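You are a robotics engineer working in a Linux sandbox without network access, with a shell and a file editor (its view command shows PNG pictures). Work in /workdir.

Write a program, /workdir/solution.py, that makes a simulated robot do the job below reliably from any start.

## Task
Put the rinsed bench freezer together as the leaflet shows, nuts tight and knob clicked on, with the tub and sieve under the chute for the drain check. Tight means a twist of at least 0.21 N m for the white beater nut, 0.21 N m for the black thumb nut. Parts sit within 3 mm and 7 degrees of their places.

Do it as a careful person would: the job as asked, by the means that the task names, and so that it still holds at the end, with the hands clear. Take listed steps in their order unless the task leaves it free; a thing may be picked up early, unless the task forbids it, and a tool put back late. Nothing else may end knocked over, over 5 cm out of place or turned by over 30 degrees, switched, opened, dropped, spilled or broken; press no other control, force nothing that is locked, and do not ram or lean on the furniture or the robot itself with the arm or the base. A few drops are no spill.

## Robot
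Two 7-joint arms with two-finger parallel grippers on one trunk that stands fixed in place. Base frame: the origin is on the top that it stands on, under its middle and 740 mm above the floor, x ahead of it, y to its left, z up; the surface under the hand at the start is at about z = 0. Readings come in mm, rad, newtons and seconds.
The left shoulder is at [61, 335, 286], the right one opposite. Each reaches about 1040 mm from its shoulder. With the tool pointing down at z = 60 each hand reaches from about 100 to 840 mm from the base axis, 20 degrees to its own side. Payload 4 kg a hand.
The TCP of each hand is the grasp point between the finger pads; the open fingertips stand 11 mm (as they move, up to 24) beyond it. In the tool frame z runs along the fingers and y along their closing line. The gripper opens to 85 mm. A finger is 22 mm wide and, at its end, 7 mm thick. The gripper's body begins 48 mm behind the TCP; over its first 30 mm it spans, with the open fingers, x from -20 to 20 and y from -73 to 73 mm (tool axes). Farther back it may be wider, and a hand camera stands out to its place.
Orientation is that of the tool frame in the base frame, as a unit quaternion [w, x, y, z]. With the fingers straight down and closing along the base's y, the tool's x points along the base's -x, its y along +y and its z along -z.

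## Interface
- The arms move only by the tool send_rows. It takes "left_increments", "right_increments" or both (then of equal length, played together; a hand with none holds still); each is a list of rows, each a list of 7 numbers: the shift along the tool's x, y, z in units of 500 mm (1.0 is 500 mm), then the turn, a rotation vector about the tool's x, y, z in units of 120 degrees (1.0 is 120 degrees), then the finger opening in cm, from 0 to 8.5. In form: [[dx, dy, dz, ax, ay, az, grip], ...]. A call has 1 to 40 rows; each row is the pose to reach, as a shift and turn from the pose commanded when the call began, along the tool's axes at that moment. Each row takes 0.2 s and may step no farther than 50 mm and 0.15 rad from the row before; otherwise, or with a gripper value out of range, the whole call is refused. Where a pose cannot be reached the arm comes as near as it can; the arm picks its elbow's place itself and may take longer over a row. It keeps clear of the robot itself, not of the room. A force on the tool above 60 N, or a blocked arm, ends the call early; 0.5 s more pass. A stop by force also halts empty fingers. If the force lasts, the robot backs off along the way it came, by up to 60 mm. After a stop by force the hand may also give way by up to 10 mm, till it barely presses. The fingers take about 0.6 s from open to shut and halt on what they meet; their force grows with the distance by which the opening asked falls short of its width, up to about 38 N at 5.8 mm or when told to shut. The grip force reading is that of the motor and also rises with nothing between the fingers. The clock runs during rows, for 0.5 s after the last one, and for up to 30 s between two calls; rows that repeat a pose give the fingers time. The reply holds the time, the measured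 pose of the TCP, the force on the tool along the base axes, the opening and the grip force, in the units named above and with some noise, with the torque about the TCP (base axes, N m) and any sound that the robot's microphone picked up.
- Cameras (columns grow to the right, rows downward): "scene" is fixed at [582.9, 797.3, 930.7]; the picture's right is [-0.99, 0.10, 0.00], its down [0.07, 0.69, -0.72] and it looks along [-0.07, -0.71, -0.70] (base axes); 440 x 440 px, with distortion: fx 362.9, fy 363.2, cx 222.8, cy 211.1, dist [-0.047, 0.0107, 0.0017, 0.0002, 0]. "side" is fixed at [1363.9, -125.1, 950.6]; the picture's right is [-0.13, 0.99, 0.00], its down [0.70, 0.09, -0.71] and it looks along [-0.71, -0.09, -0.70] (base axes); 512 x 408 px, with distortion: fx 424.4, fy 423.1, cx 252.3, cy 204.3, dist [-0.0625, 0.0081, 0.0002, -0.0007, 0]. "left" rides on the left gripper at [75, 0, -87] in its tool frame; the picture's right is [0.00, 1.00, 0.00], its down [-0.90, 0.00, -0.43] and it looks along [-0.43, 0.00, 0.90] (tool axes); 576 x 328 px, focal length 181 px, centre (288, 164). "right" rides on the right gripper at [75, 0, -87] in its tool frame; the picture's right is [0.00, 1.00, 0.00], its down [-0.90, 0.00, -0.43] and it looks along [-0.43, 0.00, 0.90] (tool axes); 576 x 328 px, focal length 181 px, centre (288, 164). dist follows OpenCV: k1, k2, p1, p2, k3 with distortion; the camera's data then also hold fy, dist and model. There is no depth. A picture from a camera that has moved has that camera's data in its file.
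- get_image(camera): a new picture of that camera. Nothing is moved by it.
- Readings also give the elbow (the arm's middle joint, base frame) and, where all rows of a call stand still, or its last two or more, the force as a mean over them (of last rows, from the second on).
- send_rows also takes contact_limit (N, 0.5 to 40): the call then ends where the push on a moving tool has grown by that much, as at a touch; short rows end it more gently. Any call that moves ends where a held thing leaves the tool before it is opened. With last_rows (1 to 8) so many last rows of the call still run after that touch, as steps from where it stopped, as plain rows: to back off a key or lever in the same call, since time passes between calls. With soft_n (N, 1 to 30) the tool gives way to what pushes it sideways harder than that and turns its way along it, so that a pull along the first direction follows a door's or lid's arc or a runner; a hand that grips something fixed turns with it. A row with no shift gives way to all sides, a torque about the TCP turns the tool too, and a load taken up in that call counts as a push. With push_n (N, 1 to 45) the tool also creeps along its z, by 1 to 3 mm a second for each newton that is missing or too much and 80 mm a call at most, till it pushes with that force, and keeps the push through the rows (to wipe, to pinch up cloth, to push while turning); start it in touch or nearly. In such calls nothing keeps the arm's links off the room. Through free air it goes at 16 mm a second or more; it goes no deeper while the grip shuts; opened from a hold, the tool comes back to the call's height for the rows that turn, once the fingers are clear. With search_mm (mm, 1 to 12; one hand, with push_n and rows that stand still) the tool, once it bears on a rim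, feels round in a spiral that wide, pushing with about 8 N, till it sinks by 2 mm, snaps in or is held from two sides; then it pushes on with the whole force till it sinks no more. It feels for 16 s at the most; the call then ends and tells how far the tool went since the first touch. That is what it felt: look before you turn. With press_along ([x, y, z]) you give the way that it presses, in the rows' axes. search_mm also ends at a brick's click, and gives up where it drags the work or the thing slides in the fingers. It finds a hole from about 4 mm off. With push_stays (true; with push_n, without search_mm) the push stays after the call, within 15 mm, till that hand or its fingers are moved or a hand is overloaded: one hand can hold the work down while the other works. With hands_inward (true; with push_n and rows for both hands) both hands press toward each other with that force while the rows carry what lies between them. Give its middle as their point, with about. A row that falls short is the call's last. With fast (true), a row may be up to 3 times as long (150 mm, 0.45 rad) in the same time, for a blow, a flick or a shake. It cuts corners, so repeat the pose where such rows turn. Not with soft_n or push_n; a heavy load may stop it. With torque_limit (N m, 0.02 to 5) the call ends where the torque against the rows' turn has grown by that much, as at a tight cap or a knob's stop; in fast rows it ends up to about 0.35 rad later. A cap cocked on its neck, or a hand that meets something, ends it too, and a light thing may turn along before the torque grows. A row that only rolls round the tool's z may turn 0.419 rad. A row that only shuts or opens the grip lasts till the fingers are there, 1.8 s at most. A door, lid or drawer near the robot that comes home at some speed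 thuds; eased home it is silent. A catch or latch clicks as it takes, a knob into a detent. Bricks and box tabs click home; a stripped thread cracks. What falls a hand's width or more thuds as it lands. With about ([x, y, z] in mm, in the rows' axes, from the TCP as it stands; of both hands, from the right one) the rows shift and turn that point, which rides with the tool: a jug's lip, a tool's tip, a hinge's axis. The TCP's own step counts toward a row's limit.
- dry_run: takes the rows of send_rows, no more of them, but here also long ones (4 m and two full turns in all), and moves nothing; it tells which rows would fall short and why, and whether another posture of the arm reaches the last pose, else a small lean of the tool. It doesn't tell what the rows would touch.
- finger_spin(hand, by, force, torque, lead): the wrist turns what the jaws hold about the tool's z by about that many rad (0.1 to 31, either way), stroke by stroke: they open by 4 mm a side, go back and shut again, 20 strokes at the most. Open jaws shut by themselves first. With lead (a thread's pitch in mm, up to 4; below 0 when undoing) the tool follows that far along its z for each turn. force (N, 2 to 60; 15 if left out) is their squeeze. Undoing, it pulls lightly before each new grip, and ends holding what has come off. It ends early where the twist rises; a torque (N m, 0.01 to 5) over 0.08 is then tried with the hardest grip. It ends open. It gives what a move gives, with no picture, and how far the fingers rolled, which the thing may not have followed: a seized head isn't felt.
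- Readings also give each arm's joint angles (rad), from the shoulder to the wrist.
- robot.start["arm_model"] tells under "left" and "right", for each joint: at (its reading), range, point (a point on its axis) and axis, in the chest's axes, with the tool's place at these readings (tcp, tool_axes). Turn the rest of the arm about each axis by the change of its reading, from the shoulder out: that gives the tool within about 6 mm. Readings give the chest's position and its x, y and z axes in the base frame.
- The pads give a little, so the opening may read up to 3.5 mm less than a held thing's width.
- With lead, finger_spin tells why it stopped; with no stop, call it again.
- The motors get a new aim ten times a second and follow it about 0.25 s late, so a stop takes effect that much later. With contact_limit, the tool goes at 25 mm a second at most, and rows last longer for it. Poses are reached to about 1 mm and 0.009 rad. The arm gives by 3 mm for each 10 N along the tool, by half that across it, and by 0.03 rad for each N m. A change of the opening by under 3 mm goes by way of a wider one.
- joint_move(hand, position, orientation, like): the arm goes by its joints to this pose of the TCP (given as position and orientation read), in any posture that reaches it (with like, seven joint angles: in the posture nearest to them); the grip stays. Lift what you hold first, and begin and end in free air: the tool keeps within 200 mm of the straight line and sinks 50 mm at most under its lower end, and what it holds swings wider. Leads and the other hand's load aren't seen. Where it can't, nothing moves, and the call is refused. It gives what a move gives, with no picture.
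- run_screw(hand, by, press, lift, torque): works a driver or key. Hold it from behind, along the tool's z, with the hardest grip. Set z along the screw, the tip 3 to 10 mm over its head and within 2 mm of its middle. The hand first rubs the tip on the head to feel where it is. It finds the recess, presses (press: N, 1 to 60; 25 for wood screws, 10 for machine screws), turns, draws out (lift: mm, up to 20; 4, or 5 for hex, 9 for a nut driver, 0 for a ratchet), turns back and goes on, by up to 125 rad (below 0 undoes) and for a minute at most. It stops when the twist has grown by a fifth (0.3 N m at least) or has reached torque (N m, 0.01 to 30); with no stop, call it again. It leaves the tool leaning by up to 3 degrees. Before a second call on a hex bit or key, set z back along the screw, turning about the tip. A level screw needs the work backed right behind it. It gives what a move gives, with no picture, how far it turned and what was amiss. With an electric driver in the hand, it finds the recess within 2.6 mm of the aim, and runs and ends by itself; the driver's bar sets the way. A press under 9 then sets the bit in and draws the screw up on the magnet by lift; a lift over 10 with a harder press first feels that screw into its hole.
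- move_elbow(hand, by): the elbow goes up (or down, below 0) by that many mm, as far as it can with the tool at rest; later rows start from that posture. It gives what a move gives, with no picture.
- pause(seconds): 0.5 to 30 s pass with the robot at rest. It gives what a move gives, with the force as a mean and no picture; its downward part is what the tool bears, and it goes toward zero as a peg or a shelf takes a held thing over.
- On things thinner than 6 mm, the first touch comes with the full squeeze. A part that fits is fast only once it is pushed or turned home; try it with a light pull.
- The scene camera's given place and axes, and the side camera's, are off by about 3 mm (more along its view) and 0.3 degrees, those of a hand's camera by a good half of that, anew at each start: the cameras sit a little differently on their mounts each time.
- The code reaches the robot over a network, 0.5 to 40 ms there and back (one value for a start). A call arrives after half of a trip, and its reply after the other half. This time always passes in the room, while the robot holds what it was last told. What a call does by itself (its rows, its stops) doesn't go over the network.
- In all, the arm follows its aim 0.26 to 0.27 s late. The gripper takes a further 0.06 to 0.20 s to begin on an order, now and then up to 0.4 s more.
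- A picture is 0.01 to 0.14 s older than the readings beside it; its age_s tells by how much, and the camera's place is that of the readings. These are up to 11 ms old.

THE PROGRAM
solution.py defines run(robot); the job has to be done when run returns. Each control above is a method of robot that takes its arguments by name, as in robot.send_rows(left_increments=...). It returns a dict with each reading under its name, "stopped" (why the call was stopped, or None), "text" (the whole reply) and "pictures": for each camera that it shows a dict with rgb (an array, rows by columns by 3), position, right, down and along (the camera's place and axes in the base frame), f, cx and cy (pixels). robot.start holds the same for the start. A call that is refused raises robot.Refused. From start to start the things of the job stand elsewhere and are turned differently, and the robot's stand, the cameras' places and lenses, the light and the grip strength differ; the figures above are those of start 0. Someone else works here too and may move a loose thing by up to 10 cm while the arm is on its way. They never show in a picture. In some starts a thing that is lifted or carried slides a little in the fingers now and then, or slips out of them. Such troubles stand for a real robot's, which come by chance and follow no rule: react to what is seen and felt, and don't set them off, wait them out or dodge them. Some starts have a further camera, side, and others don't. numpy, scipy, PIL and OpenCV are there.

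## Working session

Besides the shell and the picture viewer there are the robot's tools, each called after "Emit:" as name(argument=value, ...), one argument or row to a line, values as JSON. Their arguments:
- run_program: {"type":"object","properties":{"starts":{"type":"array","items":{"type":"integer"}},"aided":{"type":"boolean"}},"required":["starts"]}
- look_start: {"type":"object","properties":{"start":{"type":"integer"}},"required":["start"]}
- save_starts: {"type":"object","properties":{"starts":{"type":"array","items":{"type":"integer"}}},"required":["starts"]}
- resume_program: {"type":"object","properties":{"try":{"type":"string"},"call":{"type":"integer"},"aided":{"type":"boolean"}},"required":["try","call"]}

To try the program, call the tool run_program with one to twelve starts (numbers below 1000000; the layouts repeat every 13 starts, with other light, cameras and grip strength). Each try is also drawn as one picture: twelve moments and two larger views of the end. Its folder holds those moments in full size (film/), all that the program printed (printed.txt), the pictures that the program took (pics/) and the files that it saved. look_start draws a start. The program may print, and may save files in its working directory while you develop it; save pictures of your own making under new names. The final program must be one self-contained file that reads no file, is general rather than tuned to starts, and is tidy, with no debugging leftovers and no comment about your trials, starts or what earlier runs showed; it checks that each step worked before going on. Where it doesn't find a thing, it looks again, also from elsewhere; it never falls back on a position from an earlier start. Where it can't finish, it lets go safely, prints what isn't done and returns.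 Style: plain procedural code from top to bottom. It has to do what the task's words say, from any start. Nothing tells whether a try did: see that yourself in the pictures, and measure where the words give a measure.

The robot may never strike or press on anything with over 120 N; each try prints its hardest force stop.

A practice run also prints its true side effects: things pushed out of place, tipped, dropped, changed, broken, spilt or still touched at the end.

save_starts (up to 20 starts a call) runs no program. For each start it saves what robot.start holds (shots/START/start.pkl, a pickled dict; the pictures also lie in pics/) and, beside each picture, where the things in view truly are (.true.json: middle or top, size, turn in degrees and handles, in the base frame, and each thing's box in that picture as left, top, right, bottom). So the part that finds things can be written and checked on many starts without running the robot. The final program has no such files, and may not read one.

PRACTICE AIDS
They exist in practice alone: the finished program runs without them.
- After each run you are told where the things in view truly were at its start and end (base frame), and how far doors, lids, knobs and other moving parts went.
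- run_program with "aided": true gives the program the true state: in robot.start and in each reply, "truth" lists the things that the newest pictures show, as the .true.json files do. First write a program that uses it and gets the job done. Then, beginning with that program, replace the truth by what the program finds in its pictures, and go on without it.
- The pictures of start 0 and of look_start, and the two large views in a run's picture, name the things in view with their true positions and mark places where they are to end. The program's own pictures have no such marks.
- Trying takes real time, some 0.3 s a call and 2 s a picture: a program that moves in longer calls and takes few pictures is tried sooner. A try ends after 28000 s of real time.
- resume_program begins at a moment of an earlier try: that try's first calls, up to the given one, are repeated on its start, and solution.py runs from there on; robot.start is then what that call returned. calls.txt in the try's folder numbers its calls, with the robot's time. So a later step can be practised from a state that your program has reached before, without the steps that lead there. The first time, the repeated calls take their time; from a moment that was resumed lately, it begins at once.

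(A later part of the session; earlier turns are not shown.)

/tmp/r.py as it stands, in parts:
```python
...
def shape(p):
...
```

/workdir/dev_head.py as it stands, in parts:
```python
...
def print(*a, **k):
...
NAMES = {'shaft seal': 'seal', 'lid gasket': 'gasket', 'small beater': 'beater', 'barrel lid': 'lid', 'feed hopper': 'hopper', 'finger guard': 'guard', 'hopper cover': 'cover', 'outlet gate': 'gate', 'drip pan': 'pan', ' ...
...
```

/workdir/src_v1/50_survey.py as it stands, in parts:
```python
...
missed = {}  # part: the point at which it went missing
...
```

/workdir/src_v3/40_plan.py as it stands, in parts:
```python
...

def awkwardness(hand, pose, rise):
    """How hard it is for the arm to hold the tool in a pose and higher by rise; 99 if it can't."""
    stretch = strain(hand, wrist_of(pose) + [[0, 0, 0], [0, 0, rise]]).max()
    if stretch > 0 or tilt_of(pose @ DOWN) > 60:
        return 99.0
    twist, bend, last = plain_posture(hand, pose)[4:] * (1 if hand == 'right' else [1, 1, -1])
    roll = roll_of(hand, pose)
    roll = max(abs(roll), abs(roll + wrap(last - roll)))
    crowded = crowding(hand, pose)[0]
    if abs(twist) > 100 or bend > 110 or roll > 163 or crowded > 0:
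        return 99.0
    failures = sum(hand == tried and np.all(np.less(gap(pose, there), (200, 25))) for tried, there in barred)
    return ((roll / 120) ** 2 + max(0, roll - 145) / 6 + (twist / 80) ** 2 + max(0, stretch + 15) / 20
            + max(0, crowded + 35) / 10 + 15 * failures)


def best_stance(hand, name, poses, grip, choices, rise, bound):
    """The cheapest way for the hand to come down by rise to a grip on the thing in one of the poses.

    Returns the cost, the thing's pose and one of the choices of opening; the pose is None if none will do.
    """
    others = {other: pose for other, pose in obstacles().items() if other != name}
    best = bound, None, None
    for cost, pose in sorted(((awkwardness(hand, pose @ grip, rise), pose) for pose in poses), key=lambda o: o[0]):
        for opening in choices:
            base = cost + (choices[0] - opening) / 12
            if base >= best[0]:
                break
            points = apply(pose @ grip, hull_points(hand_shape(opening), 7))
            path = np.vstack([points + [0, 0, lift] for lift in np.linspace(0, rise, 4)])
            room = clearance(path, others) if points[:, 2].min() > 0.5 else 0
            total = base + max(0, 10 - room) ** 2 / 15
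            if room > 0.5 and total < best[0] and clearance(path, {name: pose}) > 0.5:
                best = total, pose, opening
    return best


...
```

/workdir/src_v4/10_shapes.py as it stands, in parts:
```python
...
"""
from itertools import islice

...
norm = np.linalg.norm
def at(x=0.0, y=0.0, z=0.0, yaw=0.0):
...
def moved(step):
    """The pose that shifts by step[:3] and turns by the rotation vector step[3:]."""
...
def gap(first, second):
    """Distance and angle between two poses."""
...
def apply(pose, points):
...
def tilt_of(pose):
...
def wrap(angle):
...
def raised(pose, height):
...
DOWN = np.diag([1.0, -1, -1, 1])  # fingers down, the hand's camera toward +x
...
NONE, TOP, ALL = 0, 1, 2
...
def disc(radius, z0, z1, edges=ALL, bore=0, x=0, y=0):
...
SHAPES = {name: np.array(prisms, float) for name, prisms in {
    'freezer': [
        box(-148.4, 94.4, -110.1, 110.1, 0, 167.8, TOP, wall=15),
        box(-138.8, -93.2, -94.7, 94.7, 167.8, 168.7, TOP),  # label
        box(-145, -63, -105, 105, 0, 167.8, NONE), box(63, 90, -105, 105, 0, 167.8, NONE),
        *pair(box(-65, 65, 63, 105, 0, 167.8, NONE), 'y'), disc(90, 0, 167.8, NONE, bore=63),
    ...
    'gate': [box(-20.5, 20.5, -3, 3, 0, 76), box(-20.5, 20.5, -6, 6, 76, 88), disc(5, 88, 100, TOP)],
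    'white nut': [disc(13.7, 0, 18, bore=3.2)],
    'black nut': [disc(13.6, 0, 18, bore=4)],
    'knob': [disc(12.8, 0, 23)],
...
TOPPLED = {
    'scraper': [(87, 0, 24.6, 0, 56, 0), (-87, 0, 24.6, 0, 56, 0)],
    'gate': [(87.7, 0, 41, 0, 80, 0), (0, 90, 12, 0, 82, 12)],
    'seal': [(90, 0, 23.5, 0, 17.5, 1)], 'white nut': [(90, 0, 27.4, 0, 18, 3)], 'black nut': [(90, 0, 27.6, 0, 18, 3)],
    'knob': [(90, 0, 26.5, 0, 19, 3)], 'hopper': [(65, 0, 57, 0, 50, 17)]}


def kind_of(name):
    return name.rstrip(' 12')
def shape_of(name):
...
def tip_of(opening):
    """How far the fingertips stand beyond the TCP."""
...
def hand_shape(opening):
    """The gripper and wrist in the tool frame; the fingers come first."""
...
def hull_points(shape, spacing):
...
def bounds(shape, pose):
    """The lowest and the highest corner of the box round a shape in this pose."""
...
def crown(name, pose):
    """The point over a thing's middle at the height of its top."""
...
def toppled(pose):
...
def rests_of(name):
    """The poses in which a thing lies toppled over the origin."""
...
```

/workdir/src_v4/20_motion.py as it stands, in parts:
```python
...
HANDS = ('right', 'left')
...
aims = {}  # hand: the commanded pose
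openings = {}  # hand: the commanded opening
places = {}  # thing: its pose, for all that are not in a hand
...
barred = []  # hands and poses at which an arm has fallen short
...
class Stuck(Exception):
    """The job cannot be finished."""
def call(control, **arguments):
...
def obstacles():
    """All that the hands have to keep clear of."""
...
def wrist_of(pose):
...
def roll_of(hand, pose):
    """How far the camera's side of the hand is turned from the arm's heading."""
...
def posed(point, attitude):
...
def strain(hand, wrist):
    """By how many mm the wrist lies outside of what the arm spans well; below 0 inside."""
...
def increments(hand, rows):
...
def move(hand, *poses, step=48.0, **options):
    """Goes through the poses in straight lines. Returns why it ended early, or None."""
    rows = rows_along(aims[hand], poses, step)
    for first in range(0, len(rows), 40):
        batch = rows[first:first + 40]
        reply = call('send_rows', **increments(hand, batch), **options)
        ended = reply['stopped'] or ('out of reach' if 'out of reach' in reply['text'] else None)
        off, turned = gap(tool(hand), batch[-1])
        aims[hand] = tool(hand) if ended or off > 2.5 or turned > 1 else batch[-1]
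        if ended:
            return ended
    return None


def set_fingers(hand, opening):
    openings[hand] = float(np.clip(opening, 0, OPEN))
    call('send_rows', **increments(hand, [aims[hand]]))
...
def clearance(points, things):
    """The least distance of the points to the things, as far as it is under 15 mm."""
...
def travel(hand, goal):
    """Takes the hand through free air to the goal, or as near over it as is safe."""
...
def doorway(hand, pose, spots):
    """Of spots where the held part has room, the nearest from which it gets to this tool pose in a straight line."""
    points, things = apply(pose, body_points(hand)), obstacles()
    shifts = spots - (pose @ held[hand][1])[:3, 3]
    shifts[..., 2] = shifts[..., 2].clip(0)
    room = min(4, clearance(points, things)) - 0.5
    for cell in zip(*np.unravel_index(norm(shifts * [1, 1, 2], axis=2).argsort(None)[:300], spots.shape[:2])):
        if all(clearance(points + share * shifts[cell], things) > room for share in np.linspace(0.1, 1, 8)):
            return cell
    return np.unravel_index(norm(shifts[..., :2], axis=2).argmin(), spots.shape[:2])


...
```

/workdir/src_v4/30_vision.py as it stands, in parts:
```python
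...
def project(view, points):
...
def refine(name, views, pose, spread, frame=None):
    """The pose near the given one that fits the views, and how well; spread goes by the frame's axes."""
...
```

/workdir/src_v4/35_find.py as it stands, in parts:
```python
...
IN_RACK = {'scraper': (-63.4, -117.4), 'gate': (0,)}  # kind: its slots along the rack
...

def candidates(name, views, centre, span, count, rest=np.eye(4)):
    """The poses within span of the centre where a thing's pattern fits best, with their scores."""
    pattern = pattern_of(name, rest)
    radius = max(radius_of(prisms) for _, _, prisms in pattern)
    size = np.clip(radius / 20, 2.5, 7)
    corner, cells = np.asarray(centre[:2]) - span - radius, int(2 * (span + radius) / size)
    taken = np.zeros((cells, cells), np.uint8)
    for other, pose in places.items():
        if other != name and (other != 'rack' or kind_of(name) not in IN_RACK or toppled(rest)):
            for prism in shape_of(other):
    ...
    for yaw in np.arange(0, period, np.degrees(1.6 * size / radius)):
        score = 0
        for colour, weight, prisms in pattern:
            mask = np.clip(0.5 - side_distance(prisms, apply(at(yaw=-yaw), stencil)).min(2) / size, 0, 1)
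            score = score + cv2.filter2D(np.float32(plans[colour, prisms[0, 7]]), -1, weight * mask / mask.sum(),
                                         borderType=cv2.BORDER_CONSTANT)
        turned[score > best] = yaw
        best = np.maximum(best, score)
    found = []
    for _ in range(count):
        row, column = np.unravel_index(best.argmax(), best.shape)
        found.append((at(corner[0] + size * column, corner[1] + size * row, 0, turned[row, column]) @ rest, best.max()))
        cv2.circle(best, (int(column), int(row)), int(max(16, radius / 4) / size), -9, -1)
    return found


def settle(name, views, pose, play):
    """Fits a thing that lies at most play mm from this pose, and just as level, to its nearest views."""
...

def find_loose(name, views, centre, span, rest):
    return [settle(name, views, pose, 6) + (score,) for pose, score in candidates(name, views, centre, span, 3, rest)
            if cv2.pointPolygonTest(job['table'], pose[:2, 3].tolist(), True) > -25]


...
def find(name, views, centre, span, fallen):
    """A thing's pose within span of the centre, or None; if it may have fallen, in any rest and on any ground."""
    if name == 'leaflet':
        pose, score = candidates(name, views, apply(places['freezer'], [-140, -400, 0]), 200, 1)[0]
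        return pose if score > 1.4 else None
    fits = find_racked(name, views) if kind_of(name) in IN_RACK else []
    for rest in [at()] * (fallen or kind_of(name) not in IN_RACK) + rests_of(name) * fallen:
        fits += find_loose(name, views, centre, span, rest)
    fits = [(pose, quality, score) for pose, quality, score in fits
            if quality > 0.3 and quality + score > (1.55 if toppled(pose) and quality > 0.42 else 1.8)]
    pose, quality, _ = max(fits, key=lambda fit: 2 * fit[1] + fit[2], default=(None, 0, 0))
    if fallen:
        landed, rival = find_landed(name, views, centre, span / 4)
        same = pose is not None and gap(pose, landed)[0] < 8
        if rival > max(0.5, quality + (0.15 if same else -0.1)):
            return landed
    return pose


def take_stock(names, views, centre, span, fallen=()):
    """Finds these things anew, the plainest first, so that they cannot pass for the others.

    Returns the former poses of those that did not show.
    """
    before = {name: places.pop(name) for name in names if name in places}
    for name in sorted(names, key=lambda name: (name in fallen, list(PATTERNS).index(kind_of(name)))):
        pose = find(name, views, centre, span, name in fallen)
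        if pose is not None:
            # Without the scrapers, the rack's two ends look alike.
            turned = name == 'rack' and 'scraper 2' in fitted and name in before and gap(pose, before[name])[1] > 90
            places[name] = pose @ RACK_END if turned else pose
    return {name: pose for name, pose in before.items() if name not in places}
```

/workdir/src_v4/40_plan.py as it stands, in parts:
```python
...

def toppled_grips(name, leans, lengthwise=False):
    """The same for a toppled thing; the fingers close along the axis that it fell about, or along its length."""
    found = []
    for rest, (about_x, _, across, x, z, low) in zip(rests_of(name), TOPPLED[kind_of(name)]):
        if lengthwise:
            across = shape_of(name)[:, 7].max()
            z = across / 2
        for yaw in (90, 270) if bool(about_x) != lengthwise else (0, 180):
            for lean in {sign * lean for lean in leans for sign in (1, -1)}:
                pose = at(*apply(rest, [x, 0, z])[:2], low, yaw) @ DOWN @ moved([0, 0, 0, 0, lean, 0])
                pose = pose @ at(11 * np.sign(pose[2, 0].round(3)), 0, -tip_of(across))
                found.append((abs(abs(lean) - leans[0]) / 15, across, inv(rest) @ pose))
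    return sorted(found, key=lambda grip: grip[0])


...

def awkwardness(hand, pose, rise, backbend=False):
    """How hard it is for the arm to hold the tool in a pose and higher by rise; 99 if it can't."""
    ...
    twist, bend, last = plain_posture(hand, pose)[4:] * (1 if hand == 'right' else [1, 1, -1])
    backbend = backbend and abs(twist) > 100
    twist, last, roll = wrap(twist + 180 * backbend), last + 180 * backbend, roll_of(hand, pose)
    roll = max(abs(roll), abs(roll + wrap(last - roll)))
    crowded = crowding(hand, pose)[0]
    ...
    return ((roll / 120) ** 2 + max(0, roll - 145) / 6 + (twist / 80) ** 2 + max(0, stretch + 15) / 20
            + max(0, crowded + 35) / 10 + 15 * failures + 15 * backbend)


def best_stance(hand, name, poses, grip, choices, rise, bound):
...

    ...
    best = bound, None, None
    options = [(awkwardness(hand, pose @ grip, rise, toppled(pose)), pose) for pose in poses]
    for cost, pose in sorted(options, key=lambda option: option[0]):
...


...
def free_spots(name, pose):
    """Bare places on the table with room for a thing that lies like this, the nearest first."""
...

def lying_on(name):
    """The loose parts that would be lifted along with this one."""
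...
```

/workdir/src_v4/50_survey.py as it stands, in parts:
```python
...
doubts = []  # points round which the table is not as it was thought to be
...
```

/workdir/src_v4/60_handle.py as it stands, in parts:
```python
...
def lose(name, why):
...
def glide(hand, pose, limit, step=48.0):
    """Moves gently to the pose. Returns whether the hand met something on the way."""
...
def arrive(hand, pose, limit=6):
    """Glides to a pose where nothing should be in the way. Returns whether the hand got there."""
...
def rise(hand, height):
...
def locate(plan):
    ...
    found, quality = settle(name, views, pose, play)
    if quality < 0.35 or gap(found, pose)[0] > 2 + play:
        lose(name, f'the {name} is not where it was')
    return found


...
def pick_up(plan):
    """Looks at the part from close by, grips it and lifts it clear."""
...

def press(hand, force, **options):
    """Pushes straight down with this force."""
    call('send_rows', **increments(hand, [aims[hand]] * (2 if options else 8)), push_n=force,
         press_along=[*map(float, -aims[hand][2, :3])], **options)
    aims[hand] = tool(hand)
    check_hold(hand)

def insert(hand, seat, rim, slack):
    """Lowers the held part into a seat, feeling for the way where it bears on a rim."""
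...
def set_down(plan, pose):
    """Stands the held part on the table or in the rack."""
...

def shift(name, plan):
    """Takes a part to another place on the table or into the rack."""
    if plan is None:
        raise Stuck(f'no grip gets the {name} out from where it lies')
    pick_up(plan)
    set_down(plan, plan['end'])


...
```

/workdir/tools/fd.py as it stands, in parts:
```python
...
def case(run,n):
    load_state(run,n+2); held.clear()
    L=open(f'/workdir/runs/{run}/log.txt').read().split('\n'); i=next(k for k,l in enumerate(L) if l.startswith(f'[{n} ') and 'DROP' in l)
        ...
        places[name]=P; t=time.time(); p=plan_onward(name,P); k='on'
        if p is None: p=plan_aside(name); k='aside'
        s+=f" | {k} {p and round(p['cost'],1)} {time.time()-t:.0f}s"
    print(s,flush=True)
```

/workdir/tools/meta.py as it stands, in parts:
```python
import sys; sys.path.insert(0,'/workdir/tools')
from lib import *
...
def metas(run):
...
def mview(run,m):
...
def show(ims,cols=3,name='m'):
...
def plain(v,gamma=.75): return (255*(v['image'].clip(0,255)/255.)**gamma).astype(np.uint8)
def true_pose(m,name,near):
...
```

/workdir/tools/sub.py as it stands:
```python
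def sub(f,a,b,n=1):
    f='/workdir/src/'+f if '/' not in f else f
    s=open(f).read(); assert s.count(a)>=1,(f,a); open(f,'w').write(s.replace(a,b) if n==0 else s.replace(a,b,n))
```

```bash
cd /workdir; cat > /tmp/p.py <<'E'
import sys; sys.path.insert(0,'/workdir/tools')
from sub import sub
# reach in the doorway
sub('20_motion.py',"""    for cell in zip(*np.unravel_index(norm(shifts * [1, 1, 2], axis=2).argsort(None)[:300], spots.shape[:2])):
""","""    efforts = norm(shifts * [1, 1, 2], axis=2) + 20 * strain(hand, wrist_of(pose) + shifts).clip(0)
    for cell in zip(*np.unravel_index(efforts.argsort(None)[:300], efforts.shape)):
""")
sub('20_motion.py',"return np.unravel_index(norm(shifts[..., :2], axis=2).argmin(), spots.shape[:2])","return np.unravel_index(norm(shifts[..., :2], axis=2).argmin(), efforts.shape)")
sub('20_motion.py',"""        if ended:
            return ended
    return None
""","""        if ended:
            if 'upper arm' in ended:
                barred.append((hand, poses[-1]))
                call('move_elbow', hand=hand, by=100.0)
            return ended
    return None
""")
# no backbend
sub('40_plan.py',"def awkwardness(hand, pose, rise, backbend=False):","def awkwardness(hand, pose, rise):")
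sub('40_plan.py',"""    backbend = backbend and abs(twist) > 100
    twist, last, roll = wrap(twist + 180 * backbend), last + 180 * backbend, roll_of(hand, pose)
""","""    roll = roll_of(hand, pose)
""")
sub('40_plan.py'," + 15 * failures + 15 * backbend)"," + 15 * failures)")
sub('40_plan.py',"awkwardness(hand, pose @ grip, rise, toppled(pose))","awkwardness(hand, pose @ grip, rise)")
# twins
sub('35_find.py',"""    return {name: pose for name, pose in before.items() if name not in places}
""","""    missed = {name: pose for name, pose in before.items() if name not in places}
    for name in missed:
        # Of two like parts, either may have been taken for the other.
        for twin in places.keys() & before.keys():
            if kind_of(twin) == kind_of(name) and gap(before[name], places[twin])[0] < 20:
                missed[name] = before[twin]
    return missed
""")
# shapes and rests
sub('10_shapes.py',"'white nut': [disc(13.7, 0, 18, bore=3.2)],","'white nut': [disc(13.7, 6.5, 18, bore=3.2), disc(8.5, 0, 6.5, NONE)],")
sub('10_shapes.py',"'black nut': [disc(13.6, 0, 18, bore=4)],","'black nut': [disc(13.6, 6.5, 18, bore=4), disc(8.5, 0, 6.5, NONE)],")
sub('10_shapes.py',"""    'scraper': [(87, 0, 24.6, 0, 56, 0), (-87, 0, 24.6, 0, 56, 0)],
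""","""    'scraper': [(87, 0, 24.6, 0, 56, 0), (-87, 0, 24.6, 0, 56, 0), (0, -89, 12, -4, 58, 1.5)],
""")
sub('10_shapes.py',"""    'seal': [(90, 0, 23.5, 0, 17.5, 1)], 'white nut': [(90, 0, 27.4, 0, 18, 3)], 'black nut': [(90, 0, 27.6, 0, 18, 3)],
    'knob': [(90, 0, 26.5, 0, 19, 3)], 'hopper': [(65, 0, 57, 0, 50, 17)]}""","""    'seal': [(90, 0, 23.5, 0, 17.5, 1)],
    'white nut': [(tilt, 0, 27.4, 0, 18, 3) for tilt in (52, 90)],
    'black nut': [(tilt, 0, 27.6, 0, 18, 3) for tilt in (52, 90)],
    'knob': [(90, 0, 26.5, 0, 19, 3)],
    'hopper': [(65, 0, 57, 0, 50, 17)]}""")
sub('60_handle.py',"""    if quality < 0.35 or gap(found, pose)[0] > 2 + play:
        lose(name, f'the {name} is not where it was')
    return found
""","""    if quality < (0.22 if toppled(pose) else 0.35) or gap(found, pose)[0] > 2 + play:
        lose(name, f'the {name} is not where it was')
    return found if quality > 0.35 else pose
""")
# dragging
sub('40_plan.py',"""                pose = at(*apply(rest, [x, 0, z])[:2], low, yaw) @ DOWN @ moved([0, 0, 0, 0, lean, 0])
                pose = pose @ at(11 * np.sign(pose[2, 0].round(3)), 0, -tip_of(across))
                found""","""                pose = fingertips_at([*apply(rest, [x, 0, z])[:2], low], yaw, lean, across)
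                found""")
sub('40_plan.py',"""def toppled_grips(""",'''def fingertips_at(point, yaw, lean, opening):
    """The tool pose that has the lowest edge of the fingertips at the point."""
    pose = posed(point, [yaw, 0, lean, 0])
    return pose @ at(11 * np.sign(pose[2, 0].round(3)), 0, -tip_of(opening))


def toppled_grips(''')
sub('40_plan.py',"""def lying_on(""",'''def plan_dragging(name):
    """A hand, the pose in which its shut fingers rest on a part, and the way to drag that into the open."""
    top, points = crown(name, places[name]), hull_points(hand_shape(0), 7)
    others = {other: pose for other, pose in obstacles().items() if other != name}
    options = []
    for spot in islice(free_spots(name, places[name]), 4):
        way = (spot - top) * [1, 1, 0]
        way *= min(1, 110 / (norm(way) + 1))
        for hand, yaw, lean in product(HANDS, range(0, 360, 15), range(-45, 46, 15)):
            start = fingertips_at(top, yaw, lean, 0)
            cost = max(awkwardness(hand, pose, 35) for pose in (start, at(*way) @ start))
            options.append((cost + abs(lean) / 15 + norm(spot - top) / 30, hand, start, way))
    for cost, hand, start, way in sorted(options, key=lambda option: option[0]):
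        shifts = [share * way + [0, 0, lift] for share in np.linspace(0, 1, 6) for lift in (0, 15)]
        shifts += [way + [0, 0, lift] for lift in range(40, 200, 40)]
        if cost < 50 and all(clearance(apply(start, points) + shift, others) > 2.5 for shift in shifts):
            return hand, start, way
    raise Stuck(f'the {name} lies where the fingers cannot get at it')


def lying_on(''')
sub('10_shapes.py',"from itertools import islice","from itertools import islice, product")
sub('60_handle.py','''def shift(name, plan):
    """Takes a part to another place on the table or into the rack."""
    if plan is None:
        raise Stuck(f'no grip gets the {name} out from where it lies')
    pick_up(plan)
    set_down(plan, plan['end'])
''','''def drag(name):
    """Drags a part out into the open with the shut fingertips."""
    hand, start, way = plan_dragging(name)
    end, openings[hand] = at(*way) @ start, 0
    travel(hand, raised(end, 15))
    if arrive(hand, raised(end, 15)) and arrive(hand, raised(start, 15)) and glide(hand, raised(start, -10), 3, 2):
        move(hand, at(*way) @ aims[hand], step=10, push_n=6, press_along=downward(hand))
    rise(hand, 15)
    arrive(hand, raised(end, 30))
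    doubts.append(places.pop(name)[:3, 3] + way / 2)


def shift(name, plan):
    """Takes a part to another place on the table, and drags one that the fingers cannot grip where it lies."""
    if plan is None:
        return drag(name)
    pick_up(plan)
    set_down(plan, plan['end'])
''')
sub('60_handle.py','''def press(hand, force, **options):
    """Pushes straight down with this force."""
    call('send_rows', **increments(hand, [aims[hand]] * (2 if options else 8)), push_n=force,
         press_along=[*map(float, -aims[hand][2, :3])], **options)
''','''def downward(hand):
    """The way straight down, in the tool's axes."""
    return [*map(float, -aims[hand][2, :3])]


def press(hand, force, **options):
    """Pushes straight down with this force."""
    call('send_rows', **increments(hand, [aims[hand]] * (2 if options else 8)), push_n=force,
         press_along=downward(hand), **options)
''')
E
python3 /tmp/p.py; cat tools/meta.py; cat optd.py; ls -la tools/lib.py; head -c 600 tools/lib.py
```

```text
import sys; sys.path.insert(0,'/workdir/tools')
from lib import *
from PIL import Image
def metas(run):
    return pickle.load(open(glob.glob(f'/workdir/runs/*{run}/meta.pkl')[-1],'rb'))
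PICS={}
def mview(run,m):
    d=glob.glob(f'/workdir/runs/*{run}')[-1]
    if d not in PICS: PICS[d]=[(f,json.load(open(f))) for f in glob.glob(d+'/pics/*.json') if 'true' not in f]
    eye=m['view']['pose'][:3,3]
    c=[(norm(np.array(j['position'])-eye)+norm(np.array(j['right'])-m['view']['pose'][:3,0])*100,f) for f,j in PICS[d] if f.endswith(m['hand']+'.json')]
    if 'pic' in m: f=m['pic']
    else:
        order=sorted((f for f,j in PICS[d] if '000_' not in f),key=lambda f:int(os.path.basename(f).split('_')[0])); f=order[[x['n'] for x in metas(run) if x['hand'] in HANDS].index(m['n'])]
    rgb=np.array(Image.open(f[:-5]+'.png').convert('RGB'))
    v={k:x for k,x in m['view'].items() if k!='colours'}
    v['image']=cv2.GaussianBlur(np.float32(rgb),(0,0),0.5); v['free']=np.ones(rgb.shape[:2],np.uint8)
    for prism in hand_shape(m['width'])[:10]:
        corners = project(v, apply(m['tool'], hull_points([prism], 100)))
        cv2.fillConvexPoly(v['free'], cv2.convexHull(corners.clip(-3000, 3000).round().astype(np.int32)), 0)
    v['free'] = cv2.erode(v['free'], np.ones((5, 5), np.uint8), borderValue=0)
    return v
def at_call(run,n):
    m=[m for m in metas(run) if m['n']==n][0]; places.clear(); places.update(m['places']); return m,mview(run,m)
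def show(ims,cols=3,name='m'):
    h=max(i.shape[0] for i in ims); w=max(i.shape[1] for i in ims); rows=(len(ims)+cols-1)//cols
    out=np.zeros((rows*h,min(cols,len(ims))*w,3),np.uint8)
    for k,i in enumerate(ims): out[k//cols*h:k//cols*h+i.shape[0],k%cols*w:k%cols*w+i.shape[1]]=i
    Image.fromarray(out).save(f'/workdir/view/{name}.png')
def plain(v,gamma=.75): return (255*(v['image'].clip(0,255)/255.)**gamma).astype(np.uint8)
def true_pose(m,name,near):
    T=[t for t in m['truth'] or [] if NAMES.get(t['name'])==kind_of(name)]
    if not T: return None
    return min(T,key=lambda t:norm(np.array(t['centre'])-near[:3,3]))

SKIP_SPIN = True
DROP = 0.3
ODDS = {'gate': 1, 'scraper': 0.6, 'hopper': 0.6}
CAP = 2000
-rw-r--r-- 1 agent agent 3013 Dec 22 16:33 tools/lib.py
import sys,time,pickle,glob,json,os
sys.path.insert(0,'/workdir/tools')
for _f in sorted(glob.glob('/workdir/src/[0-8]*.py')): exec(compile(open(_f).read(),_f,'exec'))
np.set_printoptions(suppress=True,precision=2,linewidth=160)
from geo import grid
def overlay(view,name,pose,size=360,r=None,gamma=.75):
    E=edges_seen(view,name,pose);c=project(view,apply(pose,hull_points(shape_of(name),20)))
    mid=(c.max(0)+c.min(0))/2;r=r or (c.max(0)-c.min(0)).max()/2+8
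    s=size/(2*r);A=np.array([[s,0,size/2-s*mid[0]],[0,s,size/2-s*mid[1]]])
    im=cv2.warpAffine(view['image'],A,(size,size),flags=cv2.I
```

```bash
cd /workdir; cat > /tmp/p.py <<'E'
import sys; sys.path.insert(0,'/workdir/tools')
from sub import sub
sub('40_plan.py',"""    options = []
    for spot in islice(free_spots(name, places[name]), 4):
""","""    options, on_table = [], bounds(shape_of(name), places[name])[0][2] < 10
    for spot in islice(free_spots(name, places[name]), 4 * int(on_table)):
""")
sub('/workdir/tools/fd.py',"""        s+=f" | {k}""","""        if p is None:
            try: h,st,way=plan_dragging(name); k=f'drag {h} lean {tilt_of(st@DOWN):.0f} roll {roll_of(h,st):.0f} {way}'
            except Stuck: k='STUCK'
        s+=f" | {k}""")
E
python3 /tmp/p.py; cat > /tmp/n.py <<'E'
import sys; sys.path.insert(0,'/workdir/tools')
from meta import *
import lib
new=dict(SHAPES); old={'white nut': np.array([disc(13.7, 0, 18, bore=3.2)],float),'black nut': np.array([disc(13.6, 0, 18, bore=4)],float)}
R={}
for d in sorted(glob.glob('/workdir/runs/027*'))[:9]:
    run=os.path.basename(d)
    for m in metas(run):
        if m['name'] and 'nut' in m['name'] and ('locate' in m['who'] or m['who'].startswith('inspect')) and m['name'] in m['places'] and not toppled(m['places'][m['name']]):
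            places.clear(); places.update(m['places']); name=m['name']; v=mview(run,m); t=true_pose(m,name,places[name])
            if t is None or t['tilt']>5: continue
            for tag,S in (('old',old),('new',new)):
                SHAPES.update(S)
                if 'locate' in m['who']: P,q=settle(name,[v],places[name],8)
                else: P,q=refine(name,[v],raised(places[name],t['centre'][2]-9-places[name][2,3]),[3,3,2,1.5,1.5,0])
                R.setdefault((kind_of(name),m['who'][:7],tag),[]).append((norm(P[:2,3]-t['centre'][:2]),q))
for k,v in sorted(R.items()): v=np.array(v); print(k,len(v),'err',v[:,0].mean().round(2),v[:,0].max().round(2),'q',v[:,1].mean().round(2),v[:,1].min().round(2))
E
export OMP_NUM_THREADS=1; python3 /tmp/n.py & python3 tools/fd.py 027_start34@518 027_start35@471 027_start41@873 027_start43@576 027_start36@188 027_start35@278 027_start37@305 027_start40@168 027_start39@685 2>&1 | cut -c1-200; wait
```

```text
027_start34@518 skip FileNotFoundError(2, 'No such file or directory')
027_start35@471 skip FileNotFoundError(2, 'No such file or directory')
027_start41@873 skip FileNotFoundError(2, 'No such file or directory')
027_start43@576 skip FileNotFoundError(2, 'No such file or directory')
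027_start36@188 skip FileNotFoundError(2, 'No such file or directory')
027_start35@278 skip FileNotFoundError(2, 'No such file or directory')
027_start37@305 skip FileNotFoundError(2, 'No such file or directory')
027_start40@168 skip FileNotFoundError(2, 'No such file or directory')
027_start39@685 skip FileNotFoundError(2, 'No such file or directory')
('black nut', 'inspect', 'new') 12 err 139.0 557.89 q 0.61 0.0
('black nut', 'inspect', 'old') 12 err 139.08 557.89 q 0.48 0.0
('black nut', 'look_cl', 'new') 18 err 126.01 439.84 q 0.78 0.67
('black nut', 'look_cl', 'old') 18 err 125.99 439.84 q 0.75 0.54
('white nut', 'inspect', 'new') 8 err 1.24 1.91 q 0.75 0.62
('white nut', 'inspect', 'old') 8 err 0.83 1.21 q 0.7 0.62
('white nut', 'look_cl', 'new') 11 err 0.87 1.47 q 0.72 0.66
('white nut', 'look_cl', 'old') 11 err 0.86 1.47 q 0.71 0.63
```

```bash
cd /workdir; ls runs/027_start34/*.pkl | tr '\n' ' '; grep -n -A3 "DROP gate" runs/027_start34/log.txt | cut -c1-160
```

```text
runs/027_start34/meta.pkl runs/027_start34/res.pkl runs/027_start34/state_116.pkl runs/027_start34/state_141.pkl runs/027_start34/state_155.pkl runs/027_start34/state_273.pkl runs/027_start34/state_296.pkl runs/027_start34/state_309.pkl runs/027_start34/state_346.pkl runs/027_start34/state_359.pkl runs/027_start34/state_391.pkl runs/027_start34/state_414.pkl runs/027_start34/state_428.pkl runs/027_start34/state_457.pkl runs/027_start34/state_480.pkl runs/027_start34/state_502.pkl runs/027_start34/state_519.pkl runs/027_start34/state_588.pkl runs/027_start34/state_59.pkl runs/027_start34/state_612.pkl runs/027_start34/state_636.pkl runs/027_start34/state_660.pkl runs/027_start34/state_93.pkl 495:[518 999s] DROP gate row 29 of 45 [ 541.6 -380.7   14. ] in freezer [ 185.4 -130.8   14. ]
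496-[519 1006s]    . carry<insert<install r send_r  [ 541.4 -380.1  122.5] w 26.6 F [ 0.1 -0.5 -0.5] load [ 184.8 -130.4   20.1] t0  
497-[519 1006s] STATE 519 drop gate
498-[519 1006s] PRINT Trying again: the gate has slipped out of the fingers
```

```bash
cd /workdir; export OMP_NUM_THREADS=1; sed -i 's/load_state(run,n+2)/load_state(run,n+1)/; s/L\[i+2\])/L[i+1])/' tools/fd.py; python3 tools/fd.py 027_start34@518 027_start35@471 027_start41@873 027_start43@576 027_start39@685 2>&1 | cut -c1-200 & python3 tools/fd.py 027_start36@188 027_start35@278 027_start37@305 027_start40@168 027_start42@259 027_start40@510 2>&1 | cut -c1-200; wait
```

```text
027_start34@518 gate 8s t0/90 err [-180.3  -34.1  -29. ] z21.0 | landed q0.18 t3/90 err [ -3.3  -4.7 -24.5] z21.0 | on 3.5 0s
027_start35@471 gate 7s t88/88 err [ 0.7 -0.3 -0. ] z5.0 | landed q0.17 t3/88 err [ 35.2 -11.  -42.9] z5.0 | drag right lean 0 roll -10 [ -4.31 -67.55  -0.  ] None 1s
027_start41@873 gate 7s t88/88 err [-0.6 -0.2 -0. ] z5.0 | landed q0.22 t6/88 err [ 19.6 -25.7 -40.2] z5.0 | drag right lean 0 roll 4 [-100.33  -44.05   -0.  ] None 0s
027_start43@576 gate 8s t2/90 err [109.3  -1.7 -16.5] z21.0 | landed q0.51 USED | STUCK None 3s
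027_start39@685 gate 7s t0/90 err [-128.7  -34.   -25. ] z25.0 | landed q0.49 t1/90 err [ 60.8  42.5 -98.3] z25.0 | on 3.1 0s
027_start36@188 scraper 1 9s t87/87 err [-0.6 -0.5 -0.4] z5.0 | landed q0.10 t2/87 err [ -75.6  -83.3 -204.2] z5.0 | drag right lean 45 roll -12 [ 77.67 -73.78  -0.  ] None 1s
027_start35@278 white nut 5s t52/52 err [261.2 276.8  -0.3] z12.0 | landed q0.45 t3/52 err [ 1.3 -0.9  1.7] z12.0 | aside 4.4 7s
027_start37@305 scraper 2 9s t89/88 err [ 1.3  0.4 -0.1] z12.0 | landed q0.35 t1/88 err [ -1.7 -17.7 -17. ] z12.0 | on 3.6 0s
027_start40@168 scraper 1 10s t89/88 err [-0.5  0.  -0.1] z12.0 | landed q0.17 t1/88 err [ -6.6   2.2 -15.5] z12.0 | on 3.4 0s
027_start42@259 white nut 4s t52/52 err [  34.1 -343.1   94.7] z107.0 | landed q0.14 t1/52 err [-0.4  0.2  3.4] z107.0 | on 3.2 2s
027_start40@510 black nut 2 4s None | landed q0.45 t1/0 err [48.4 88.7  3.1] z200.0
```

```bash
cd /workdir; export OMP_NUM_THREADS=1; cat > tools/fc.py <<'E'
import sys; sys.path.insert(0,'/workdir/tools')
from fd import *
ims=[]
for a in sys.argv[2:]:
    run,n=a.split('@'); run='027_start'+run; name,views,near,ms=case(run,int(n))
    T=[x for m in ms for x in m['truth'] or [] if NAMES.get(x['name'])==kind_of(name)]
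    t=min(T,key=lambda x:norm(x['centre'][:2]-near[:2])); print(a,name,'true',t['centre'],t['tilt'],t['yaw'],'drop dist',norm(t['centre'][:2]-near[:2]).round())
    for rest in [at()]+rests_of(name):
        print('   ',round(tilt_of(rest)),[f"d{norm(P[:2,3]-near[:2]):.0f} e{norm(apply(P,[0,0,shape_of(name)[:,7].max()/2])-t['centre']):.0f} q{q:.2f} s{s:.2f}" for P,q,s in find_loose(name,views,near,300,rest)])
    for v in views:
        p=project(v,np.array([t['centre']]))[0].round().astype(int)
        im=np.pad(plain(v),((60,60),(60,60),(0,0)))[max(0,p[1]):p[1]+120,max(0,p[0]):p[0]+120]
        ims.append(cv2.resize(im,(240,240),interpolation=cv2.INTER_CUBIC) if im.size else np.zeros((240,240,3),np.uint8))
show(ims,6,sys.argv[1])
E
python3 tools/fc.py m 34@518 43@576 39@685 35@278 & python3 tools/fc.py m2 42@259 40@510 41@106 > /tmp/o2; wait; cat /tmp/o2
```

```text
34@518 gate true [491.0, -370.0, 21.0] 90 -164.0 drop dist 51.0
    0 ['d138 e186 q0.43 s2.39', 'd147 e192 q0.40 s2.39']
    88 ['d247 e325 q0.36 s1.33', 'd223 e301 q0.42 s1.33', 'd210 e288 q0.55 s1.33']
    90 ['d338 e328 q0.14 s1.72', 'd350 e346 q0.15 s1.71', 'd358 e359 q0.15 s1.70']
43@576 gate true [577.0, -113.0, 21.0] 90 129.0 drop dist 83.0
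    0 ['d134 e169 q0.44 s2.39', 'd137 e179 q0.31 s2.39']
    88 ['d413 e495 q0.32 s1.32', 'd199 e227 q0.28 s1.32', 'd186 e210 q0.31 s1.32']
    90 ['d21 e14 q0.53 s1.66', 'd221 e195 q0.50 s1.40', 'd326 e210 q0.53 s1.39']
39@685 gate true [522.0, -52.0, 25.0] 90 138.0 drop dist 36.0
    0 ['d137 e135 q0.32 s2.39', 'd141 e144 q0.23 s2.39', 'd147 e142 q0.20 s2.39']
    88 ['d398 e356 q0.22 s1.36', 'd184 e161 q0.47 s1.35', 'd168 e147 q0.37 s1.35']
    90 ['d148 e127 q0.42 s1.44', 'd139 e121 q0.37 s1.44', 'd136 e132 q0.42 s1.44']
35@278 white nut true [482.0, -338.0, 12.0] 52 -21.0 drop dist 53.0
    0 ['d54 e3 q0.52 s1.43', 'd437 e421 q0.32 s1.29', 'd427 e410 q0.27 s1.26']
    52 ['d367 e344 q0.26 s1.51', 'd396 e381 q0.69 s1.50', 'd382 e363 q0.12 s1.50']
    90 ['d353 e334 q0.29 s1.49', 'd398 e381 q0.11 s1.47', 'd413 e400 q0.35 s1.47']
42@259 white nut true [374.0, -278.0, 107.0] 52 56.0 drop dist 34.0
    0 ['d315 e360 q0.60 s1.19', 'd173 e220 q0.31 s0.74', 'd293 e339 q0.22 s0.73']
    52 ['d315 e358 q0.63 s1.36', 'd342 e324 q0.26 s1.07', 'd333 e320 q0.21 s0.97']
    90 ['d304 e348 q0.41 s1.61', 'd331 e319 q0.27 s1.40', 'd338 e325 q0.24 s1.36']
40@510 black nut 2 true [375.0, -159.0, 200.0] 0 -119.0 drop dist 158.0
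    0 ['d153 e365 q0.25 s0.67', 'd165 e375 q0.30 s0.50', 'd381 e360 q0.38 s0.50']
    52 ['d422 e377 q0.17 s0.65', 'd428 e384 q0.30 s0.60', 'd155 e365 q0.25 s0.60']
    90 ['d411 e382 q0.14 s0.91', 'd421 e383 q0.19 s0.84', 'd146 e363 q0.41 s0.74']
41@106 seal true [371.0, -268.0, 101.0] 0 101.0 drop dist 24.0
    0 ['d190 e223 q0.36 s0.78', 'd277 e270 q0.28 s0.55', 'd227 e240 q0.00 s0.53']
    90 ['d181 e217 q0.36 s0.79', 'd141 e150 q0.91 s0.79', 'd234 e254 q0.00 s0.73']
```

View /workdir/view/m.png

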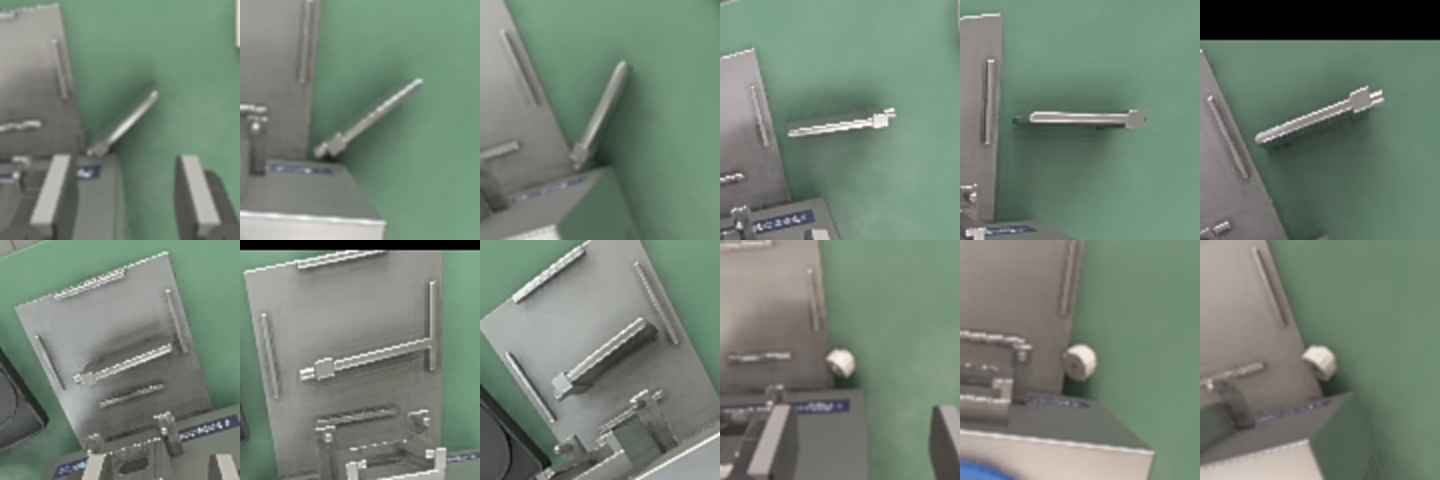

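```bash
cd /workdir; export OMP_NUM_THREADS=1; cat > /tmp/p.py <<'E'
import sys; sys.path.insert(0,'/workdir/tools')
from sub import sub
sub('35_find.py','''def candidates(name, views, centre, span, count, rest=np.eye(4)):
    """The poses within span of the centre where a thing's pattern fits best, with their scores."""''','''def candidates(name, views, centre, span, count, rest=np.eye(4), fallen=False):
    """The poses within span of the centre where a thing's pattern fits best, with their scores.

    A thing that has fallen is likelier to lie near the centre.
    """''')
sub('35_find.py',"""    found = []
    for _ in range(count):
        row, column""","""    best -= fallen * 0.6 * (np.hypot(*np.mgrid[:cells, :cells] - cells / 2) * size / span - 0.25).clip(0)
    found = []
    for _ in range(count):
        row, column""")
sub('35_find.py',"""def find_loose(name, views, centre, span, rest):
    return [settle(name, views, pose, 6) + (score,) for pose, score in candidates(name, views, centre, span, 3, rest)
            if cv2""","""def find_loose(name, views, centre, span, rest, fallen):
    # What belongs in the rack seldom stands outside of it.
    doubt = 0.95 * (kind_of(name) in IN_RACK and not toppled(rest))
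    return [settle(name, views, pose, 6) + (score - doubt,)
            for pose, score in candidates(name, views, centre, span, 3, rest, fallen)
            if cv2""")
sub('35_find.py',"fits += find_loose(name, views, centre, span, rest)","fits += find_loose(name, views, centre, span, rest, fallen)")
sub('/workdir/tools/fc.py',"300,rest)","300,rest,True)")
E
python3 /tmp/p.py; python3 tools/fc.py m 34@518 43@576 39@685 35@278 & (grep -h "FOUND \(gate\|scraper\)" runs/027*/log.txt | grep "tilt 0" | cut -c1-120; grep -H "DROP \(gate\|scraper\|.*nut\|knob\|seal\)" runs/027*/log.txt | sed 's/runs.027_start\([0-9]*\).log.txt:.\([0-9]*\) .*DROP \(.*\) row.*/\1@\2 \3/' | tr '\n' ';') > /tmp/o2; wait; cat /tmp/o2
```

```text
34@518 gate true [491.0, -370.0, 21.0] 90 -164.0 drop dist 51.0
    0 ['d114 e167 q0.56 s1.35', 'd117 e170 q0.50 s1.35', 'd131 e176 q0.33 s1.32']
    88 ['d140 e181 q0.35 s1.19', 'd135 e183 q0.54 s1.18', 'd149 e182 q0.35 s1.18']
    90 ['d32 e1 q0.51 s1.69', 'd39 e15 q0.25 s1.37', 'd106 e9 q0.31 s1.37']
43@576 gate true [577.0, -113.0, 21.0] 90 129.0 drop dist 83.0
    0 ['d134 e169 q0.44 s1.31', 'd138 e182 q0.32 s1.31', 'd137 e146 q0.29 s1.29']
    88 ['d148 e169 q0.40 s1.17', 'd167 e188 q0.47 s1.17', 'd157 e158 q0.40 s1.16']
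    90 ['d21 e14 q0.53 s1.65', 'd142 e9 q0.33 s1.34', 'd9 e25 q0.40 s1.28']
39@685 gate true [522.0, -52.0, 25.0] 90 138.0 drop dist 36.0
    0 ['d136 e135 q0.31 s1.31', 'd141 e144 q0.23 s1.30', 'd147 e139 q0.39 s1.29']
    88 ['d167 e145 q0.37 s1.19', 'd159 e140 q0.38 s1.18', 'd177 e154 q0.48 s1.18']
    90 ['d148 e127 q0.42 s1.31', 'd139 e121 q0.37 s1.31', 'd136 e132 q0.42 s1.30']
35@278 white nut true [482.0, -338.0, 12.0] 52 -21.0 drop dist 53.0
    0 ['d54 e3 q0.52 s1.43', 'd437 e421 q0.32 s0.57', 'd424 e406 q0.29 s0.57']
    52 ['d53 e3 q0.51 s1.15', 'd367 e344 q0.26 s0.92', 'd377 e357 q0.12 s0.87']
    90 ['d37 e8 q0.39 s1.43', 'd353 e334 q0.29 s0.91', 'd364 e347 q0.30 s0.86']
[488 833s] FOUND gate [ 542.6 -381.5    0.2   -0.4    0.1   32.2] TRUE-est [-0.6  1.1 -0.2] tilt 0 yaw -1
[170 312s] FOUND scraper 1 [ 571.9 -568.8   -0.    -0.     0.   -93.4] TRUE-est [  4.1 -19.2   7.8] tilt 0 yaw 3
[430 731s] FOUND gate [ 540.9 -375.1   -0.4    0.2    0.6  122.6] TRUE-est [-0.3 -0.2  0.4] tilt 0 yaw 0
[408 740s] FOUND gate [ 524.7 -414.5    0.1   -0.     0.1  170.1] TRUE-est [-0.6 -0.5 -0.1] tilt 0 yaw -0
[194 339s] FOUND scraper 1 [ 750.2 -280.3   -0.4    0.6   -0.1  140.9] TRUE-est [0.5 0.4 0.1] tilt 0 yaw 2
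[737 1430s] FOUND scraper 2 [ 423.  -313.7    3.7  -82.2   33.7  -35.5] TRUE-est [-21.3  81.  129.6] tilt 0 yaw -3
[201 354s] FOUND scraper 1 [ 575.1 -627.3    8.     0.    -0.    83.9] TRUE-est [-1.1  0.3 -0.3] tilt 0 yaw 0
33@105 seal;33@286 black nut 1;33@476 gate;34@154 scraper 1;34@358 black nut 1;34@518 gate;35@174 scraper 2;35@278 white nut;35@471 gate;36@188 scraper 1;36@418 gate;37@305 scraper 2;37@411 white nut;37@555 gate;38@396 gate;39@226 scraper 2;39@685 gate;40@168 scraper 1;40@412 white nut;40@510 black nut 2;40@669 gate;41@106 seal;41@236 scraper 1;41@323 scraper 2;41@706 black nut 2;41@873 gate;42@189 scraper 1;42@259 white nut;43@102 seal;43@194 scraper 1;43@359 black nut 1;43@422 black nut 2;43@576 gate;44@170 scraper 1;44@244 scraper 2;44@369 black nut 2;44@505 gate;
```

```bash
cd /workdir; export OMP_NUM_THREADS=1; python3 - <<'E'
import sys; sys.path.insert(0,'/workdir/tools')
from sub import sub
sub('35_find.py',"return [settle(name, views, pose, 6) + (score - doubt,)","return [settle(name, views, pose, 11 if toppled(rest) else 6) + (score - doubt,)")
E
L=$(grep -H "DROP \(gate\|scraper\|.*nut\|knob\|seal\)" runs/027*/log.txt | sed 's/runs.\(027_start[0-9]*\).log.txt:.\([0-9]*\) .*/\1@\2/'); python3 tools/fd.py $(echo "$L" | sed -n '1~2p') > /tmp/o1 2>&1 & python3 tools/fd.py $(echo "$L" | sed -n '2~2p') > /tmp/o2 2>&1; wait; cat /tmp/o1 /tmp/o2 | sort | sed 's/027_start//; s/| landed \(q[0-9.]*\) t[^|]*/| \1 /; s/  */ /g' | cut -c1-150
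```

```text
33@105 seal 3s t90/90 err [-1.1 1.1 -0.5] z12.0 | q0.30 | on 3.4 1s
33@286 black nut 1 4s t0/0 err [-0.9 0.6 0. ] z9.0 | q0.86 | on 0.0 0s
33@476 gate 6s t0/0 err [-0.6 1.1 0.1] z50.0 | landed q0.67 USED | on 3.1 0s
34@154 scraper 1 8s None | q0.36 
34@358 black nut 1 4s t0/0 err [-0.1 0.3 0. ] z9.0 | q0.85 | on 0.2 0s
34@518 gate 7s t90/90 err [-1.2 0.4 0.5] z21.0 | q0.18 | drag right lean 15 roll -8 [ -5.31 -90.1 -0. ] None 1s
35@174 scraper 2 9s t87/87 err [ 0.2 0.5 -0.4] z5.0 | q0.24 | on 5.6 0s
35@278 white nut 4s t0/52 err [ 1.3 -0.6 3. ] z12.0 | q0.45 | aside 11.8 9s
35@471 gate 7s t88/88 err [ 0.7 -0.3 -0. ] z5.0 | q0.17 | drag right lean 0 roll -10 [ -4.31 -67.55 -0. ] None 1s
36@188 scraper 1 9s t87/87 err [-0.2 -0.5 -0.4] z5.0 | q0.10 | drag right lean 45 roll -12 [ 78.15 -73.78 -0. ] None 1s
36@418 gate 7s t1/0 err [-0.3 -0.2 0.4] z50.0 | landed q0.66 USED | on 3.2 0s
37@305 scraper 2 9s t89/88 err [ 1.3 0.4 -0.1] z12.0 | q0.35 | on 3.6 0s
37@411 white nut 3s t0/0 err [ 1.6 -0.3 -0. ] z9.0 | q0.79 | on 0.1 0s
37@555 gate 6s t88/88 err [ 0.8 0.1 -0. ] z5.0 | q0.09 | on 2.4 0s
38@396 gate 7s t0/0 err [-0.6 -0.6 -0. ] z50.0 | landed q0.66 USED | on 3.0 0s
39@226 scraper 2 8s None | q0.11 
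39@685 gate 7s t0/90 err [-221.6 145.6 -33. ] z25.0 | q0.49 | on 3.5 0s
40@168 scraper 1 9s t89/88 err [-0.5 0.1 -0.1] z12.0 | q0.17 | on 3.4 0s
40@412 white nut 4s t0/0 err [-0.5 0.1 -0. ] z9.0 | q0.75 | on 0.1 0s
40@510 black nut 2 4s None | q0.45 
40@669 gate 5s t90/90 err [-0. 0.3 0.5] z21.0 | q0.44 | on 1.6 0s
41@106 seal 3s t1/0 err [-0.3 -0.5 -0.2] z101.0 | landed q0.74 USED | STUCK None 5s
41@236 scraper 1 8s t87/87 err [-0.2 0.5 -0.4] z5.0 | q0.24 | aside 0.4 1s
41@323 scraper 2 10s t87/87 err [-0.3 -0.1 -0.4] z5.0 | q0.44 | aside 1.0 2s
41@706 black nut 2 4s t90/90 err [ 0.1 0.5 -0.6] z13.0 | q0.36 | on 2.1 1s
41@873 gate 7s t88/88 err [-0.6 -0.2 -0. ] z5.0 | q0.22 | drag right lean 0 roll 4 [-100.33 -44.05 -0. ] None 0s
42@189 scraper 1 8s t0/0 err [-0.7 -0.4 -0.3] z41.0 | q0.51 | on 3.9 1s
42@259 white nut 4s None | q0.14 
43@102 seal 2s t0/0 err [ 0.6 -0.6 -0. ] z6.0 | q0.85 | on 5.3 1s
43@194 scraper 1 10s t87/87 err [ 0.2 -0.4 -0.4] z5.0 | q0.41 | on 1.7 0s
43@359 black nut 1 4s t0/180 err [ 0.8 -0.5 0. ] z9.0 | q0.80 | on 1.5 0s
43@422 black nut 2 5s t0/180 err [122.7 -37.3 184. ] z193.0 | q0.61 | on 0.0 0s
43@576 gate 8s t2/90 err [109.3 -1.7 -16.5] z21.0 | landed q0.51 USED | STUCK None 3s
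44@170 scraper 1 8s t87/87 err [ 0.6 -3.1 -0.4] z5.0 | q0.13 | aside 1.1 2s
44@244 scraper 2 10s t87/87 err [ 0.6 -0.8 -0.4] z5.0 | q0.28 | on 5.2 0s
44@369 black nut 2 4s t0/0 err [ 0.3 -0.5 0. ] z9.0 | q0.79 | on 0.0 0s
44@505 gate 6s t0/88 err [ 553.7 815.5 -793. ] z-735.0 | q0.46 | on 3.3 0s
```

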